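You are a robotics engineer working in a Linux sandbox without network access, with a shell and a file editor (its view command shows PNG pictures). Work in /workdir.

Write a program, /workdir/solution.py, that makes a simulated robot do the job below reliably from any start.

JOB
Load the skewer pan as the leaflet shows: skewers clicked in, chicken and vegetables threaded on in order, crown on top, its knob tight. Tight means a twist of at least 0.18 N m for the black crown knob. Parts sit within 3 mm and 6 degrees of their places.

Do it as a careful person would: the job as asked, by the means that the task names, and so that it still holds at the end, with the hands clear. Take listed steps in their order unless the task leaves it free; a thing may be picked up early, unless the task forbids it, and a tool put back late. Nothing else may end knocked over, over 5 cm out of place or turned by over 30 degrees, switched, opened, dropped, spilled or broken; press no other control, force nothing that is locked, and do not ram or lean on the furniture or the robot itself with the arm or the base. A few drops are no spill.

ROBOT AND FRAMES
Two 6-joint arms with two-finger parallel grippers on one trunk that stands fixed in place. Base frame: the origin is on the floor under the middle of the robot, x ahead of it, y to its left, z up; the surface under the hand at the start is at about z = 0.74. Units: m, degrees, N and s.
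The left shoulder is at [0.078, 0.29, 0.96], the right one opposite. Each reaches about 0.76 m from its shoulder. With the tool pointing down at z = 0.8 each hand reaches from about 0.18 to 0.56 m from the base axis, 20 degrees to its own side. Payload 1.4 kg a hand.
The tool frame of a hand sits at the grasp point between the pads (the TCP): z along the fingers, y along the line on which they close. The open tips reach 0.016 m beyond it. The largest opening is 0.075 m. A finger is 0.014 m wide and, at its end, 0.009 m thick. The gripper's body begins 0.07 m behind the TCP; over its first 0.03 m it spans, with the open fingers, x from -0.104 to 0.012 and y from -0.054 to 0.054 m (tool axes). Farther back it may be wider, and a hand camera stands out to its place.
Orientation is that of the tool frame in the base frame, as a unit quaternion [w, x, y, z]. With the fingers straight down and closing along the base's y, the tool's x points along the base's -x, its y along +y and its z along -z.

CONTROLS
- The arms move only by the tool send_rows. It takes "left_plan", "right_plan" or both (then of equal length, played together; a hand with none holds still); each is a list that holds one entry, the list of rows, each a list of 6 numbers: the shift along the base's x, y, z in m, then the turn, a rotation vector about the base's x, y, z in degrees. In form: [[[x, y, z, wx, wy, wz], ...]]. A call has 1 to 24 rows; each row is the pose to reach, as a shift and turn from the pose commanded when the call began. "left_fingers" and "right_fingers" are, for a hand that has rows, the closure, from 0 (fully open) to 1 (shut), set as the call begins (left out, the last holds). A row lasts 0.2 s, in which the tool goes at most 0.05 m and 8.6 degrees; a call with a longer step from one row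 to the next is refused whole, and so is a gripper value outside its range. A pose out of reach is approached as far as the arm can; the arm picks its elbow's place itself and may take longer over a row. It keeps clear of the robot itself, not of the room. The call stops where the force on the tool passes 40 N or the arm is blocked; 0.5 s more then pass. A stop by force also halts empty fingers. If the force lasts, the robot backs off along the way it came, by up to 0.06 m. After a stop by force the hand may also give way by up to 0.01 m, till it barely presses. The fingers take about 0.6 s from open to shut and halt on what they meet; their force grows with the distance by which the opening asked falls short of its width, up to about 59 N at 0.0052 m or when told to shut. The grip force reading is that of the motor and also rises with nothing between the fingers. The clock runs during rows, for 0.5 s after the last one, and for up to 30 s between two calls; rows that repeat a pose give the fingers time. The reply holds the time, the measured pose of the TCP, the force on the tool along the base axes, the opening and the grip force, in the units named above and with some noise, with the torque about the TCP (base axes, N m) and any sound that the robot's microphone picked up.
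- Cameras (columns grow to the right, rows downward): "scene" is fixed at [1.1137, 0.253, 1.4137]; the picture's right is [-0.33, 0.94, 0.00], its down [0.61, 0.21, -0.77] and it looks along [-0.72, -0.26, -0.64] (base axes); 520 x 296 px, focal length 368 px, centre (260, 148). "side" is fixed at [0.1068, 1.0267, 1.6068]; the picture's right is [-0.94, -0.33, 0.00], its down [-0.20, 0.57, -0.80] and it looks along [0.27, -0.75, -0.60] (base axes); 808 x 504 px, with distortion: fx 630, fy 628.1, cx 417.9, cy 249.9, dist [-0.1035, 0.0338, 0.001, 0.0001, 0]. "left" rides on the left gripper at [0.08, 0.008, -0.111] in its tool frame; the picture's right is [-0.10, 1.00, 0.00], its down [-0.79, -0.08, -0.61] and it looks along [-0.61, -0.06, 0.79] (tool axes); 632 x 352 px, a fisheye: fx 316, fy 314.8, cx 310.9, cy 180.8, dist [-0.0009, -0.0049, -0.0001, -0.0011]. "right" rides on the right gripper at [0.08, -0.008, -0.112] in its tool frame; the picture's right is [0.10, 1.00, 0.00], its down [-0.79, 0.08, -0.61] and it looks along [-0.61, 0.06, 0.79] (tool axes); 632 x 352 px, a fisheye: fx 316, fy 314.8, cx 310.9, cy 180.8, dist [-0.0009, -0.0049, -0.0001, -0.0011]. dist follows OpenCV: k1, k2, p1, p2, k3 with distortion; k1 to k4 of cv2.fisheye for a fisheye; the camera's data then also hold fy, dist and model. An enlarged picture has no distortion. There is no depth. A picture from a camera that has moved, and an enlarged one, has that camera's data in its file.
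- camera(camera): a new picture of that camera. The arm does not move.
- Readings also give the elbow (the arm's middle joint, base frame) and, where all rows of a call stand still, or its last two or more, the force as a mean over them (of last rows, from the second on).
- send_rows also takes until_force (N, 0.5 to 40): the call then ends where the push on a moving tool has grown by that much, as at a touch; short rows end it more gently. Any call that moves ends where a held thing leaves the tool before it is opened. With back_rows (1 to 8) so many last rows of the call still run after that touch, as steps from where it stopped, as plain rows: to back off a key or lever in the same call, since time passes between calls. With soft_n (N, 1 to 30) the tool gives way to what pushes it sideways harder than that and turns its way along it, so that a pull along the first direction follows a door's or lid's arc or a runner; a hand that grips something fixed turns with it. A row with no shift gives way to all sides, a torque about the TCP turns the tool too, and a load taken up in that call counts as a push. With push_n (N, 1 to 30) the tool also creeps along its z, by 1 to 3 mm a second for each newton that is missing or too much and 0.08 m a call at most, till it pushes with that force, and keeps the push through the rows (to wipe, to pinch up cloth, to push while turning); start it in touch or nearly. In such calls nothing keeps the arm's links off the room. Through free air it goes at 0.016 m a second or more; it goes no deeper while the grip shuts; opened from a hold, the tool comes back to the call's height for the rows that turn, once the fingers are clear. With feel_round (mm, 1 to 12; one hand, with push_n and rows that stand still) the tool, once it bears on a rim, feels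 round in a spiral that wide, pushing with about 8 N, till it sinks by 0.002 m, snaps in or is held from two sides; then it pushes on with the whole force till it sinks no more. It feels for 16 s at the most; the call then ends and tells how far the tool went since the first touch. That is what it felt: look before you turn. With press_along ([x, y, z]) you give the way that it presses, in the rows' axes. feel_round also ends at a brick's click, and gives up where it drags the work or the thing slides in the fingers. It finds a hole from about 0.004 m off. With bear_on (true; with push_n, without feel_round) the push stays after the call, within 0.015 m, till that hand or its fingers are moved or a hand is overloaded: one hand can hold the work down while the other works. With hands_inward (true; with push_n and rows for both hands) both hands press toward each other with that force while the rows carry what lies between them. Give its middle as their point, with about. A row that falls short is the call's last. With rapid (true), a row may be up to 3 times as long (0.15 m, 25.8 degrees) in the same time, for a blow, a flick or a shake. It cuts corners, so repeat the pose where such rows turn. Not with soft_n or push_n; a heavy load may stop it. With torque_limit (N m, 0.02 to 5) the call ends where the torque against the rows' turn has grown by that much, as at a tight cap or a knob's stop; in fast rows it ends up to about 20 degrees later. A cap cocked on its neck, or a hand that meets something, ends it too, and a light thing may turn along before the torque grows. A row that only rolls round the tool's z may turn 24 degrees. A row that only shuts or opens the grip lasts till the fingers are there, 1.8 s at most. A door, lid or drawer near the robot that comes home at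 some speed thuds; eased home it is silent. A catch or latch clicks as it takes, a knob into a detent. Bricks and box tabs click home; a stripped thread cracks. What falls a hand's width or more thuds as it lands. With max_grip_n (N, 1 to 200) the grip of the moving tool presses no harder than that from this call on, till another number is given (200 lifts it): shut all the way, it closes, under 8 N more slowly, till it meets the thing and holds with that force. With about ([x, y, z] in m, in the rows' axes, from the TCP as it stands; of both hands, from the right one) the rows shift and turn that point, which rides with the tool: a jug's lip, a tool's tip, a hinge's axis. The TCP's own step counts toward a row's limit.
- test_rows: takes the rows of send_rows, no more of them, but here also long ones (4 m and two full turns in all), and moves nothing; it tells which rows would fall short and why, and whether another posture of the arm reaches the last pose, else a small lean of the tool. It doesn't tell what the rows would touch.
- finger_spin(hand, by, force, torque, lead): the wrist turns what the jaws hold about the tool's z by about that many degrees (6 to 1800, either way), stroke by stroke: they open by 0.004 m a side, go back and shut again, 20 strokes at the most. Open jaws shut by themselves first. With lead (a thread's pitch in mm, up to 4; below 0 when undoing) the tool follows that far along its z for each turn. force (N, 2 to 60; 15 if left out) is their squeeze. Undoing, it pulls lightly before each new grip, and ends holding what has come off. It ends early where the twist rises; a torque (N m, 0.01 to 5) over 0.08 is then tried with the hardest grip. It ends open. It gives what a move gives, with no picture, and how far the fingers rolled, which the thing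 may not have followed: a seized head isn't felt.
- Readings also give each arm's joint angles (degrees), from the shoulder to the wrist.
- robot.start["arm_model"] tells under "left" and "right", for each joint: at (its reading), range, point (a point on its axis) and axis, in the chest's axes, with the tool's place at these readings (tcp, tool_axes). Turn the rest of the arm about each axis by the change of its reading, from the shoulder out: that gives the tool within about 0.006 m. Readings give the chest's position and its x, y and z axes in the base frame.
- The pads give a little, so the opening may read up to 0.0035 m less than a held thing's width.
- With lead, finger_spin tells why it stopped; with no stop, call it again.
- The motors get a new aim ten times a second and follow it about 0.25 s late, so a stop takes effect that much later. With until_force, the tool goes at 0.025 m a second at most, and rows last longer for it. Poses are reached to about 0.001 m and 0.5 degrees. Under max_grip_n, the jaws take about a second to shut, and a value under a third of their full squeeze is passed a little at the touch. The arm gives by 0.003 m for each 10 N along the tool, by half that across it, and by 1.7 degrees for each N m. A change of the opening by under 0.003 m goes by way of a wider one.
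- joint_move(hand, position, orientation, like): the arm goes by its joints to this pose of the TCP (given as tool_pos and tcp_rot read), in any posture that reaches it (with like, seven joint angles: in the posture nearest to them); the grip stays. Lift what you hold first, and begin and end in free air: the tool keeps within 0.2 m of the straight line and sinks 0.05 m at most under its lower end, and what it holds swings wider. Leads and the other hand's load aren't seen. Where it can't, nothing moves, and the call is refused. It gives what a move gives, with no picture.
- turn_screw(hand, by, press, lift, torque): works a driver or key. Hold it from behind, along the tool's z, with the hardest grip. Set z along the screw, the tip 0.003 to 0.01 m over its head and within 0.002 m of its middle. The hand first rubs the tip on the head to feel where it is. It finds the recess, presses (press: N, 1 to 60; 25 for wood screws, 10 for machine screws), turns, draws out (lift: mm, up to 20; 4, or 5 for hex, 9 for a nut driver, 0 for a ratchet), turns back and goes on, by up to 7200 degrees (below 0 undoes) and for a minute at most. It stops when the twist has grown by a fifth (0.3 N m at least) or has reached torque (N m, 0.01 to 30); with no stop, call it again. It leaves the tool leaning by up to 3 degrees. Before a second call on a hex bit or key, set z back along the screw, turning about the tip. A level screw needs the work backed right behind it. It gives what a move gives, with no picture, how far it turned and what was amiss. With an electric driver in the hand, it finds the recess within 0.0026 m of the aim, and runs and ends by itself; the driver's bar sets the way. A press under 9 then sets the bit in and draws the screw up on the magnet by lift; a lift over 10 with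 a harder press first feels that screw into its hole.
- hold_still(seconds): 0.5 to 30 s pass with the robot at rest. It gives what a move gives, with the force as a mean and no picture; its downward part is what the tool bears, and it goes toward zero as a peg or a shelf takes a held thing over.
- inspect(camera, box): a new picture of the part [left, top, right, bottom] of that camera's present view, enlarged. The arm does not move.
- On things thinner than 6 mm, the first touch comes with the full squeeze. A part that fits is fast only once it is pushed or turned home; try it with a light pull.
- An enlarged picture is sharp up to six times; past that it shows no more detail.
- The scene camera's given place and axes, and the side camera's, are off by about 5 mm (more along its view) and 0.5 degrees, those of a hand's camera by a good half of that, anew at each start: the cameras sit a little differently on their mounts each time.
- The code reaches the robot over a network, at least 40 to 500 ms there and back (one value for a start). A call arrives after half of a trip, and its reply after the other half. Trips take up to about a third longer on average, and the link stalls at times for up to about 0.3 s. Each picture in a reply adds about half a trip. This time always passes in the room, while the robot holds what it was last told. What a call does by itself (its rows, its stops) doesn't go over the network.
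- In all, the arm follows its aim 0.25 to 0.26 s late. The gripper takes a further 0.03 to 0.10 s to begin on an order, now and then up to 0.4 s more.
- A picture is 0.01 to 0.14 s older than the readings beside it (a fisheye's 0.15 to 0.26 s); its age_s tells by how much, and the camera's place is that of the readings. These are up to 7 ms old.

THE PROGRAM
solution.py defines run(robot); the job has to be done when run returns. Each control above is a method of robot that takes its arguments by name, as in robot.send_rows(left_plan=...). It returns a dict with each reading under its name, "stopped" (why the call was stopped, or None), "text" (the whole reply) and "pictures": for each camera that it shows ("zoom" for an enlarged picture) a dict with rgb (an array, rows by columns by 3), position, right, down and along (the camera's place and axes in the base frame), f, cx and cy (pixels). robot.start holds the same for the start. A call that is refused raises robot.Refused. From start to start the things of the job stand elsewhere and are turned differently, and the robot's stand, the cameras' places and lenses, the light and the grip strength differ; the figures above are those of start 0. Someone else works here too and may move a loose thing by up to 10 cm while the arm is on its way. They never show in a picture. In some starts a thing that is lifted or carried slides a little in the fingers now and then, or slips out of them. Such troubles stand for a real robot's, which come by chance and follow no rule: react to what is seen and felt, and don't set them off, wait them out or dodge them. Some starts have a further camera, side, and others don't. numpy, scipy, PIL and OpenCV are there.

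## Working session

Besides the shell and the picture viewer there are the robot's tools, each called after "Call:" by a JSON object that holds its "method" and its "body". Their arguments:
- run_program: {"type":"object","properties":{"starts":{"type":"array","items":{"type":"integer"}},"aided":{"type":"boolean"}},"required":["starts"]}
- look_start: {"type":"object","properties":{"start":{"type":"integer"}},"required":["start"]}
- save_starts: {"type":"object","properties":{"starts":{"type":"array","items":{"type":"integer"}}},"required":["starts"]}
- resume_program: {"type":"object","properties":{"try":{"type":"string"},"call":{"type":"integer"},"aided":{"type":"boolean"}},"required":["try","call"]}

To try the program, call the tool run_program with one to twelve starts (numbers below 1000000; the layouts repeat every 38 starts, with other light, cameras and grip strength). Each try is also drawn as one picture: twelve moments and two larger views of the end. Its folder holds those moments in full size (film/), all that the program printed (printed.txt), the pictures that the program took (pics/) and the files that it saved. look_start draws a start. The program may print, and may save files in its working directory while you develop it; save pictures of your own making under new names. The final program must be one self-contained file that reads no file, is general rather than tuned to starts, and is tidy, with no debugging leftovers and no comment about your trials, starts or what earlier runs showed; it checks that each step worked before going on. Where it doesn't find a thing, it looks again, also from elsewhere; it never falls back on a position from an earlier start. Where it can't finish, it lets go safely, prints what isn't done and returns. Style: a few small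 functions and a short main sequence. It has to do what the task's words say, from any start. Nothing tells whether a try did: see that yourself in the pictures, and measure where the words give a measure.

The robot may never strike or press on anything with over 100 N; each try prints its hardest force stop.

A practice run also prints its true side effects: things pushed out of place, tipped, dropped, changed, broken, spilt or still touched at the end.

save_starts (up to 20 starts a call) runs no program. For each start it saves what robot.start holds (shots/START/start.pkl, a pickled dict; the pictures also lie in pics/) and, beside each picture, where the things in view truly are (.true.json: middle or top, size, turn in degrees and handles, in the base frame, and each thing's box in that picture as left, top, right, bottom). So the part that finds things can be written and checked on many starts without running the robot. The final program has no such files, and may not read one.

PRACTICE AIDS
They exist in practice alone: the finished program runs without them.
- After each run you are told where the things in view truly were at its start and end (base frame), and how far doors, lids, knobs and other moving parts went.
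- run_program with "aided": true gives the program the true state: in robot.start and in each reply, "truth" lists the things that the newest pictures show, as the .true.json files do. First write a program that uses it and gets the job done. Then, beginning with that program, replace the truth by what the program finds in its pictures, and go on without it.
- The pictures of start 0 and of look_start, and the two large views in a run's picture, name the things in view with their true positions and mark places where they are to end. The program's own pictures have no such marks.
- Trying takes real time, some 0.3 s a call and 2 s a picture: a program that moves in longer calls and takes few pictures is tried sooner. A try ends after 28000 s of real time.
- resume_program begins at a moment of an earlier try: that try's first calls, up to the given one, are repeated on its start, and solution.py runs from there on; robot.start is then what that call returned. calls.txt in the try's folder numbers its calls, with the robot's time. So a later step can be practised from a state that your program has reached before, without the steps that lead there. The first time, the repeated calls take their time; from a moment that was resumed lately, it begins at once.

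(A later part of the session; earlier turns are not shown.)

```bash
cd /workdir; wc -l src/*.py; cat mk.sh; ls runs | tail -30
```

```text
   85 src/a_base.py
  133 src/b_view.py
  220 src/c_arm.py
  182 src/d_shapes.py
   80 src/dbg.py
   85 src/e_find.py
  151 src/f_search.py
  277 src/g_plan.py
  266 src/h_move.py
  131 src/i_survey.py
  310 src/j_steps.py
 1920 total
#!/bin/bash
cd /workdir; cat src/[a-z]_*.py src/dbg.py ${1:-exp.py} > solution.py; python -c "import ast;ast.parse(open('solution.py').read())"
040_start28
040_start29
040_start31
040_start32
040_start33
042_start77
043_start106
043_start79
043_start80
043_start81
043_start82
043_start83
043_start84
043_start85
043_start86
043_start87
043_start88
043_start89
044_start118
044_start131
044_start134
044_start135
044_start138
044_start139
044_start140
044_start146
044_start148
044_start149
044_start150
044_start151
```

```bash
cd /workdir; cat src/a_base.py src/b_view.py src/c_arm.py
```

```text
"""Loads the skewer pan: skewers, four layers of food, crown and knob."""
import re
from collections import Counter
from copy import copy
from functools import lru_cache
from itertools import islice, product, takewhile

import cv2
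import numpy as np
from scipy.spatial import Delaunay
from scipy.spatial.transform import Rotation

UP = np.array([0.0, 0.0, 1.0])
FLAT = np.array([1.0, 1.0, 0.0])
TABLE = 0.74
# Front face, underside and top of the beam that carries the arms.
BEAM = (0.14, 0.8, 0.86)


class Trouble(Exception):
    """A step did not work."""


# ---------------------------------------------------------------- geometry

def turn(vector):
    """Rotation matrix of a rotation vector in radians."""
    return cv2.Rodrigues(np.asarray(vector, float))[0]


def turn_of(matrix):
    """Rotation vector in radians of a rotation matrix."""
    return Rotation.from_matrix(matrix).as_rotvec()


def spin(degrees):
    """Rotation about the vertical."""
    return turn(UP * np.radians(degrees))


def length(vector):
    return np.linalg.norm(vector, axis=-1)


def unit(vector):
    return vector / (length(vector)[..., None] + 1e-12)


def bearing(vector):
    return np.degrees(np.arctan2(vector[1], vector[0]))


def towards(degrees):
    """Level unit vectors at these bearings."""
    angle = np.radians(degrees)
    return np.stack([np.cos(angle), np.sin(angle), 0 * angle], -1)


def at_height(point, height):
    return point * FLAT + height * UP


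def attitude(heading, lean):
    """Tool axes with the fingers down, leaning towards the heading; the camera is behind them."""
    return spin(heading) @ turn([0, np.radians(180 - lean), 0])


def swung(axis, pos, rot, degrees):
    """A pose turned about the vertical through a point."""
    return axis + spin(degrees) @ (pos - axis), spin(degrees) @ rot


def lean_of(rot):
    return np.degrees(np.arcsin(-rot[2, 0]))


def way_out(rot):
    """The step of unit height by which a hand leaves its work: up, or backwards if it leans in or far out."""
    return UP if -1 < lean_of(rot) < 47 else rot[:, 2] / rot[2, 2]


def slopes_of(function, x, step=1e-5):
    """A function's value and its numerical Jacobian, the parameters along the last axis."""
    value = function(x)
    return value, np.stack([(function(x + step * way) - value) / step for way in np.eye(len(x))], -1)


# ---------------------------------------------------------------- pictures

def sample(image, pixels):
    """Interpolated image values; zero outside."""
    flat = pixels.reshape(-1, 2).astype(np.float32)
    padded = np.resize(flat, (-(-len(flat) // 1024), 1024, 2))
    values = cv2.remap(image, padded, None, cv2.INTER_LINEAR)
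    return values.reshape(-1, *image.shape[2:])[:len(flat)].reshape(*pixels.shape[:-1], *image.shape[2:])


class View:
    """A hand camera's picture. Its axes are the columns right, down and along."""

    def __init__(self, picture, pos, axes):
        self.rgb, self.pos, self.axes = np.asarray(picture["rgb"]), pos, axes
        self.f = np.array([picture["f"], picture.get("fy", picture["f"])])
        self.centre = np.array([picture["cx"], picture["cy"]]) - 0.5
        self.fisheye = [*picture["dist"][::-1], 1] if picture.get("model") == "fisheye" else None
        self.clear = np.pad(np.ones(np.array(self.rgb.shape[:2]) - 6, np.float32), 3)
        self.gradients = {}

    def project(self, local):
        if self.fisheye is None:
            return local[..., :2] / np.maximum(local[..., 2:], 1e-3) * self.f + self.centre
        angle = np.arctan2(length(local[..., :2]), local[..., 2])[..., None]
        return unit(local[..., :2]) * angle * np.polyval(self.fisheye, angle ** 2) * self.f + self.centre

    def pixels(self, points):
        return self.project((points - self.pos) @ self.axes)

    def point(self, pixels, height):
        """Where the pixels' rays meet a level plane."""
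        flat = (np.asarray(pixels, float) - self.centre) / self.f
        off = length(flat)[..., None] + 1e-9
        depth = 1 + 0 * off if self.fisheye is None else off / np.tan(off / np.polyval(self.fisheye, off ** 2))
        rays = unit(np.concatenate([flat, depth], -1)) @ self.axes.T
        return self.pos + rays * (height - self.pos[2]) / np.minimum(rays[..., 2:], -1e-3)

    def shows(self, point):
        return sample(self.clear, self.pixels(point[None]))[0] > 0.5

    def hide(self, corners):
        """Leave out the part of the picture that a convex body covers."""
        share = np.linspace(0, 1, 6)[:, None, None, None]
        pixels = self.pixels(corners * share + corners[:, None] * (1 - share)).reshape(-1, 2)
        cv2.fillConvexPoly(self.clear, cv2.convexHull(np.clip(pixels, -9999, 9999).astype(np.int32)), 0)

    def outline(self, edges):
        """Pixels and normals of edge samples, each a point and a tangent."""
        pixels = self.pixels(edges[..., 0, :])
        way = self.pixels(edges[..., 0, :] + 1e-4 * edges[..., 1, :]) - pixels
        return pixels, unit(way[..., ::-1] * [1, -1])

    def contrast(self, pixels, normals, blur):
        """Between 0 and 1: how clearly the colour changes across each normal and not along the edge."""
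        if blur not in self.gradients:
            soft = cv2.GaussianBlur(np.sqrt(self.rgb.astype(np.float32) * 128), (0, 0), blur)
            self.gradients[blur] = [cv2.Sobel(soft, -1, dx, 1 - dx) * np.float32(0.2 * np.hypot(blur, 1))
                                    for dx in (1, 0)]
        gx, gy = (sample(image, pixels) for image in self.gradients[blur])
        nx, ny = normals[..., :1].astype(np.float32), normals[..., 1:].astype(np.float32)
        across = np.maximum(length(gx * nx + gy * ny) - length(gy * nx - gx * ny), 0)
        return across / (across + 10) * sample(self.clear, pixels)

    def nearest_edges(self, pixels, normals, reach):
        """For each sample the distance along its normal to the best edge within reach, and a weight."""
        offsets = np.linspace(-reach, reach, 25)
        found = self.contrast(pixels[:, None] + offsets[:, None] * normals[:, None], normals[:, None],
                              max(0.8, round(reach / 5)))
        middle = found[:, 1:-1]
        peaks = np.where((middle >= found[:, :-2]) & (middle > found[:, 2:]), middle, 0)
        rows, best = np.arange(len(pixels)), np.argmax(peaks * np.exp(-(offsets[1:-1] / reach) ** 2), 1)
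        a, b, c = (found[rows, best + k] for k in range(3))
        offset = offsets[best + 1] + reach / 24 * np.clip((a - c) / np.minimum(a - 2 * b + c, -1e-6), -1, 1)
        return offset, np.clip(peaks[rows, best] / 0.3 - 0.3, 0, 1) * (sample(self.clear, pixels) > 0.5)


def fit(view, shape, place, mean, cov, detail=0.00025):
    """Kalman update of parameters by the edges of a shape.

    place(x) gives the shape's position and axes in the view's frame, shape(eye) its edge samples as seen from
    there, which are good to about detail. Returns the parameters, their covariance and the share of the visible outline that lies on edges.
    """
    def outline(x):
        pos, rot = place(x)
        edges = shape((view.pos - pos) @ rot)
        pixels, normals = view.outline(edges @ rot.T + [pos, 0 * pos])
        return pixels, normals, slopes_of(lambda y: view.pixels(edges[:, 0] @ place(y)[1].T + place(y)[0]), x)[1]

    x, prior = mean, np.linalg.inv(cov)
    pixels, normals, slopes = outline(x)
    grain = max(0.6, detail * view.f[0] / length(place(x)[0] - view.pos))
    seen = sample(view.clear, pixels) > 0.5
    if seen.sum() < 12:
        return mean, cov, 0.0
    shift = slopes[seen].mean(0)
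    spread = shift @ cov @ shift.T + np.eye(2)
    far = min(3 * np.sqrt(spread.max()), 60 * grain)
    grid = np.mgrid[-far:far:2.5 * grain, -far:far:2.5 * grain].reshape(2, -1).T
    odds = np.sum(grid @ np.linalg.inv(spread) * grid, 1)
    score = view.contrast(pixels + grid[odds < 12, None], normals, round(2.5 * grain)).mean(1)
    x = x + cov @ shift.T @ np.linalg.solve(spread, grid[odds < 12][np.argmax(score * (1 - 0.015 * odds[odds < 12]))])
    for reach in np.array([12, 9, 6, 4, 3, 3]) * grain:
        pixels, normals, slopes = outline(x)
        offset, weight = view.nearest_edges(pixels, normals, reach)
        slopes, step = np.einsum("nk,nkp->np", normals, slopes), 0 * x
        for _ in range(5):
            trust = weight / (1 + (4 * (offset - slopes @ step) / reach) ** 2) / (2 * grain) ** 2
            known = prior + slopes.T * trust @ slopes
            step = np.linalg.solve(known, slopes.T @ (trust * offset) + prior @ (mean - x))
        x = x + step
    hits = np.sum(weight * (np.abs(offset - slopes @ step) < 1.3 * grain))
    return x, np.linalg.inv(known), hits / max(sample(view.clear, pixels).sum(), 25)


def ring(centre, radius, count, first=0.0, last=360.0):
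    """Edge samples of a level arc."""
    out = towards(first + (last - first) * (np.arange(count) + 0.5) / count)
    return np.stack([centre + radius * out, np.cross(UP, out)], 1)


def line(first, last, count):
    first, last = np.array(first, float), np.array(last, float)
    share = (np.arange(count)[:, None] + 0.5) / count
    return np.stack([first + share * (last - first), 0 * share + unit(last - first)], 1)


def flanks(eye, axis, profile, count):
    """Edge samples of both sides of an upright rod or cone; profile is two pairs of radius and height."""
    side = unit(np.cross(UP, axis - eye))
    return np.vstack([line(*[axis + way * r * side + z * UP for r, z in profile], count) for way in (-1, 1)])


# ---------------------------------------------------------------- arms

JOINTS = [0, 1, 3, 4, 5, 6]
FRICTION = np.array([0.38, 1.35, 1.05, 1.2, 1.0, 0.8])
BACKLASH = np.array([0.18, 0.08, 0.05, 0.12, 0.17, 0.2])
STIFFNESS = np.radians([80, 80, 80, 10, 10, 10])
SLACK = np.array([0.5, 0, 0, 0, 1, 1])
OPENING, PADS = 0.075, 0.008


def finger(side, gap):
    """Corners of a finger in the tool frame, with a small margin."""
    corners = np.array([[0.005, -0.001, 0.021], [-0.005, -0.001, 0.021], [0.005, 0.006, 0.021],
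                        [0.012, -0.001, -0.07], [0.012, 0.03, -0.055], [-0.06, -0.001, -0.06],
                        [-0.06, 0.02, -0.06], [0.012, 0.03, -0.07]])
    return (corners + [0, gap / 2, 0]) * [1, side, 1]


def eased(path):
    """The path without its first point, with a long last step drawn out."""
    shares = [0.6, 0.9] if np.abs(path[-1] - path[-2]).max() > 2.5 else []
    return path[1:-1] + [path[-2] + share * (path[-1] - path[-2]) for share in shares] + path[-1:]


class Arm:
    """One arm, with what has been learnt about how its true pose differs from its readings.

    state: joint offsets (6), shift of the base (3), shift and turn of the camera on its mount (6), and the
    pan's x, y and turn, which is the landmark for all of these.
    """

    def __init__(self, robot, side):
        self.robot, self.side, self.heard, self.held, self.grey = robot, side, [], None, None
        model, chest = robot.start["arm_model"][side], np.array(robot.start["chest position"])
        self.axes, self.points = unit(np.array(model["axis"])[JOINTS]), np.array(model["point"])[JOINTS] + chest
        self.zero, self.limits = np.array(model["at"])[JOINTS], np.array(model["range"])[JOINTS].T
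        self.zero_tool = np.array(model["tcp"]) + chest, Rotation.from_matrix(np.array(model["tool_axes"]).T).as_matrix()
        self.base = self.points[0] * FLAT
        self.note(robot.start)
        self.aim, self.way, self.skew, self.opening = self.q.copy(), np.zeros(6), np.zeros(6), OPENING
        self.friction, self.doubt, self.lag, self.calibrated = FRICTION.copy(), np.ones(6), np.zeros(6), False
        self.lens = picture = robot.start["pictures"][side]
        pos, rot, _ = self.forward(self.q)
        axes = Rotation.from_matrix(np.column_stack([picture[key] for key in ("right", "down", "along")]))
        self.mount = (np.array(picture["position"]) - pos) @ rot, rot.T @ axes.as_matrix()
        self.state = np.zeros(18)
        self.middle = self.solve(self.base * [1, 0.7, 0] + [0.32, 0, 0.92], attitude(0, 0))
        slopes = np.eye(18)
        slopes[6:9, :6] = -self.forward(self.middle)[2][:3] * np.pi / 180
        spread = [0.7, 1.2, 1.8, 2.5, 1.8, 2.5] + [0.004] * 3 + [0.002] * 3 + [0.006] * 3 + [0] * 3
        self.cov = slopes * np.square(spread) @ slopes.T
        self.first_cov = self.cov.copy()

    def note(self, reply):
        self.reply = reply
        self.heard += re.findall("snap|pop", " ".join(re.findall("^heard.*", reply.get("text", ""), re.MULTILINE)))
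        self.q = np.array(reply[self.side + "_joint angles"])[JOINTS]
        self.gap = reply[self.side + "_finger_gap"]

    def expect_pan(self, pos, rot, doubt):
        self.state[15:], self.cov[15:], self.cov[:, 15:] = [*pos[:2], bearing(rot[:, 0])], 0, 0
        self.cov[15:, 15:] = np.diag([doubt, doubt, 1 + 100 * doubt]) ** 2

    def forward(self, q):
        """Tool position, tool axes and Jacobian at joint angles q, as the readings have them."""
        rot, shift, axes, points = np.eye(3), np.zeros(3), [], []
        for axis, point, angle in zip(self.axes, self.points, np.radians(q - self.zero)):
            axes.append(rot @ axis)
            points.append(rot @ point + shift)
            step = turn(axis * angle)
            shift, rot = shift + rot @ (point - step @ point), rot @ step
        pos = rot @ self.zero_tool[0] + shift
        return pos, rot @ self.zero_tool[1], np.hstack([np.cross(axes, pos - points), axes]).T

    def links(self):
        """Best guess of the true joint angles."""
        return self.q - BACKLASH * self.way + self.state[:6] + self.skew

    def pose(self, q=None):
        pos, rot, _ = self.forward(self.links() if q is None else q)
        return pos + self.state[6:9], rot

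    def camera(self, state, q):
        pos, rot, _ = self.forward(q + state[:6])
        return pos + state[6:9] + rot @ (self.mount[0] + state[9:12]), rot @ turn(state[12:15]) @ self.mount[1]

    def solve(self, pos, rot, q=None, margin=6.0, bend=None):
        """True joint angles for a pose, or None if it is out of reach; the elbow keeps some bend."""
        q, limits = self.links() if q is None else q, self.limits + self.state[:6] + [[margin], [-margin]]
        limits[0, 2] = bend or 22 + 2 * margin
        for _ in range(16):
            at, axes, jacobian = self.forward(q)
            error = np.r_[pos - self.state[6:9] - at, turn_of(rot @ axes.T)]
            if np.abs(error).max() < 5e-5:
                return q
            step = np.degrees(np.linalg.solve(jacobian.T @ jacobian + 1e-6 * np.eye(6), jacobian.T @ error))
            q, last = np.clip(q + step * min(1, 25 / np.abs(step).max()), *limits), q
            if np.abs(q - last).max() < 0.02 * min(25, np.abs(step).max()):
                break
        return None

    def send(self, aims, **options):
        """Play joint aims as rows, split up as the limits of a row and a call require."""
        rows, aims = [self.aim], list(aims)
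        while aims:
            (p0, r0, _), (p1, r1, _) = self.forward(rows[-1]), self.forward(aims[0])
            if length(p1 - p0) > 0.049 or np.degrees(length(turn_of(r1 @ r0.T))) > 8.4:
                aims.insert(0, (rows[-1] + aims[0]) / 2)
            else:
                rows.append(aims.pop(0))
        for first in range(1, len(rows), 24):
            pos, rot, _ = self.forward(self.aim)
            poses = [self.forward(q) for q in rows[first:first + 24]]
            options[self.side + "_plan"] = [[[*(p - pos), *np.degrees(turn_of(r @ rot.T))] for p, r, _ in poses]]
            options[self.side + "_fingers"] = float(np.clip(1 - self.opening / OPENING, 0, 1))
            self.note(self.robot.send_rows(**options))
            self.aim = rows[first:first + 24][-1]
            if self.reply["stopped"]:
                self.resume()
                raise Trouble("the %s arm was stopped: %s" % (self.side, self.reply["stopped"]))
            if "out of reach" in self.reply["text"]:
                trace_arm(self, "REACH %s" % np.array(rows[first:first + 24])[:, 2])
                self.doubt = np.full(6, 30.0)

    def resume(self):
        """Take up control again after a move that the robot has steered or ended by itself."""
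        self.aim, self.doubt = self.q.copy(), np.full(6, 30.0)

    def lead(self, q):
        """How far each motor's aim must be ahead of its reading to keep it moving; more under a load."""
        load = 1 + np.array([0, 2.2, 0, 0, 0, 0]) * (length((self.forward(q)[0] - self.base) * FLAT) - 0.45)
        return self.friction * load * self.way

    def follow(self, path, push=0.0, free=True, **options):
        """Pass through true joint angles, pushing down with a force; a free move teaches the friction."""
        aims, at, aim, run = [], self.links(), self.aim, np.zeros(6)
        self.lag = self.lag * (not free)
        for q in path:
            moves = ((q - at) * self.way > 0.02) | (np.abs(q - at) > 0.12)
            way = np.where(moves, np.sign(q - at), self.way)
            run = run * (way == self.way) + np.abs(q - at) * moves
            self.way, at = way, np.where(moves, q, at)
            wanted = at - self.state[:6] - self.skew + BACKLASH * way + self.lead(q) + self.lag
            aim = np.where(moves | (not free), wanted, aim)
            aims.append(aim - push * self.forward(q)[2][2] / STIFFNESS)
        before = self.q
        self.send(aims + aims[-1:], **options)
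        if free:
            moved = (run > 0.5) & (np.abs(self.q - before) > 0.3) | (self.doubt > 5) & (run > 3)
            if np.abs((self.aim - self.q - self.lead(self.q)) * moved).max() > 2:
                trace_arm(self, "LATE %s" % ((self.aim - self.q - self.lead(self.q)) * moved))
                self.send([self.aim] * 4)
            miss = (self.aim - self.q - self.lead(self.q)) * moved
            gain = self.doubt / (self.doubt + 2)
            self.aim = self.aim - gain * miss
            self.friction += 0.12 * np.clip(miss * (1 - gain), -0.4, 0.4) * self.way
            self.doubt = self.doubt * (1 - gain * moved) + 0.06

    def swing(self, *stations):
        """Go through joint angles by the joints, slowing down at the end."""
        path = [self.links()]
        for q in stations:
            count = int(np.abs(q - path[-1]).max() / 6.5) + 1
            path += list(np.linspace(path[-1], q, count + 1)[1:])
        self.skew = np.zeros(6)
        self.follow(eased(path))

    def straight(self, pos, rot, step=0.035, start=None):
        """Joint angles along a straight line."""
        q = self.links() if start is None else start
        p0, r0, _ = self.forward(q)
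        p0, swing, path = p0 + self.state[6:9], turn_of(rot @ r0.T), []
        count = int(max(length(pos - p0) / step, np.degrees(length(swing)) / 6.5)) + 1
        for share in np.arange(1, count + 1) / count:
            q = self.solve(p0 + (pos - p0) * share, turn(swing * share) @ r0, q, margin=0.0)
            if q is None:
                raise Trouble("the %s arm does not reach %s" % (self.side, np.round(pos, 2)))
            path.append(q)
        return path

    def go(self, pos, rot, step=0.035, **options):
        self.follow(eased([self.links()] + self.straight(pos, rot, step)), **options)

    def lower(self, pos, rot):
        """Come down on a pose, each time in the same way, and learn by how much the joints then fall short."""
        *path, top = self.straight(pos + way_out(rot) * 0.02, rot)
        path += [top - SLACK, top] + self.straight(pos, rot, 0.0042, top)
        self.follow(path, free=False)
        self.lag = np.clip(self.lag + 0.6 * (path[-1] - self.links()), -1, 1)

    def grip(self, opening, **options):
        self.opening = opening
        self.send([self.aim], **options)

    def view(self, picture):
        view = View(picture, *self.camera(self.state, self.links() - self.state[:6]))
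        pos, rot = self.pose()
        body = np.array([[x, y, z] for x in (-0.06, 0.014) for y in (-0.055, 0.055) for z in (-0.064, -0.1)])
        for corners in finger(1, self.gap), finger(-1, self.gap), body:
            view.hide(corners @ rot.T + pos)
        for height in BEAM[1:]:
            if view.pos[2] > height:
                view.clear *= view.point(np.indices(view.clear.shape[::-1]).T, height)[..., 0] > BEAM[0] + 0.027
        return view

    def box(self, point, radius):
        """The part of the camera's picture that shows what lies within radius of a point."""
        whole = self.view(self.lens)
        size = np.array(whole.rgb.shape[1::-1])
        half = np.clip(radius * whole.f[0] / length(point - whole.pos), 50, size[1] / 2)
        middle = np.clip(whole.pixels(point), half, size - half)
        return [int(value) for value in (*(middle - half), *(middle + half))]

    def look(self, point=None, radius=0.03):
        """A new picture; given a point, an enlarged one of what lies within radius of it."""
        if point is None:
            return self.view(self.robot.camera(camera=self.side)["pictures"][self.side])
        return self.view(self.robot.inspect(camera=self.side, box=self.box(point, radius))["pictures"]["zoom"])
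```

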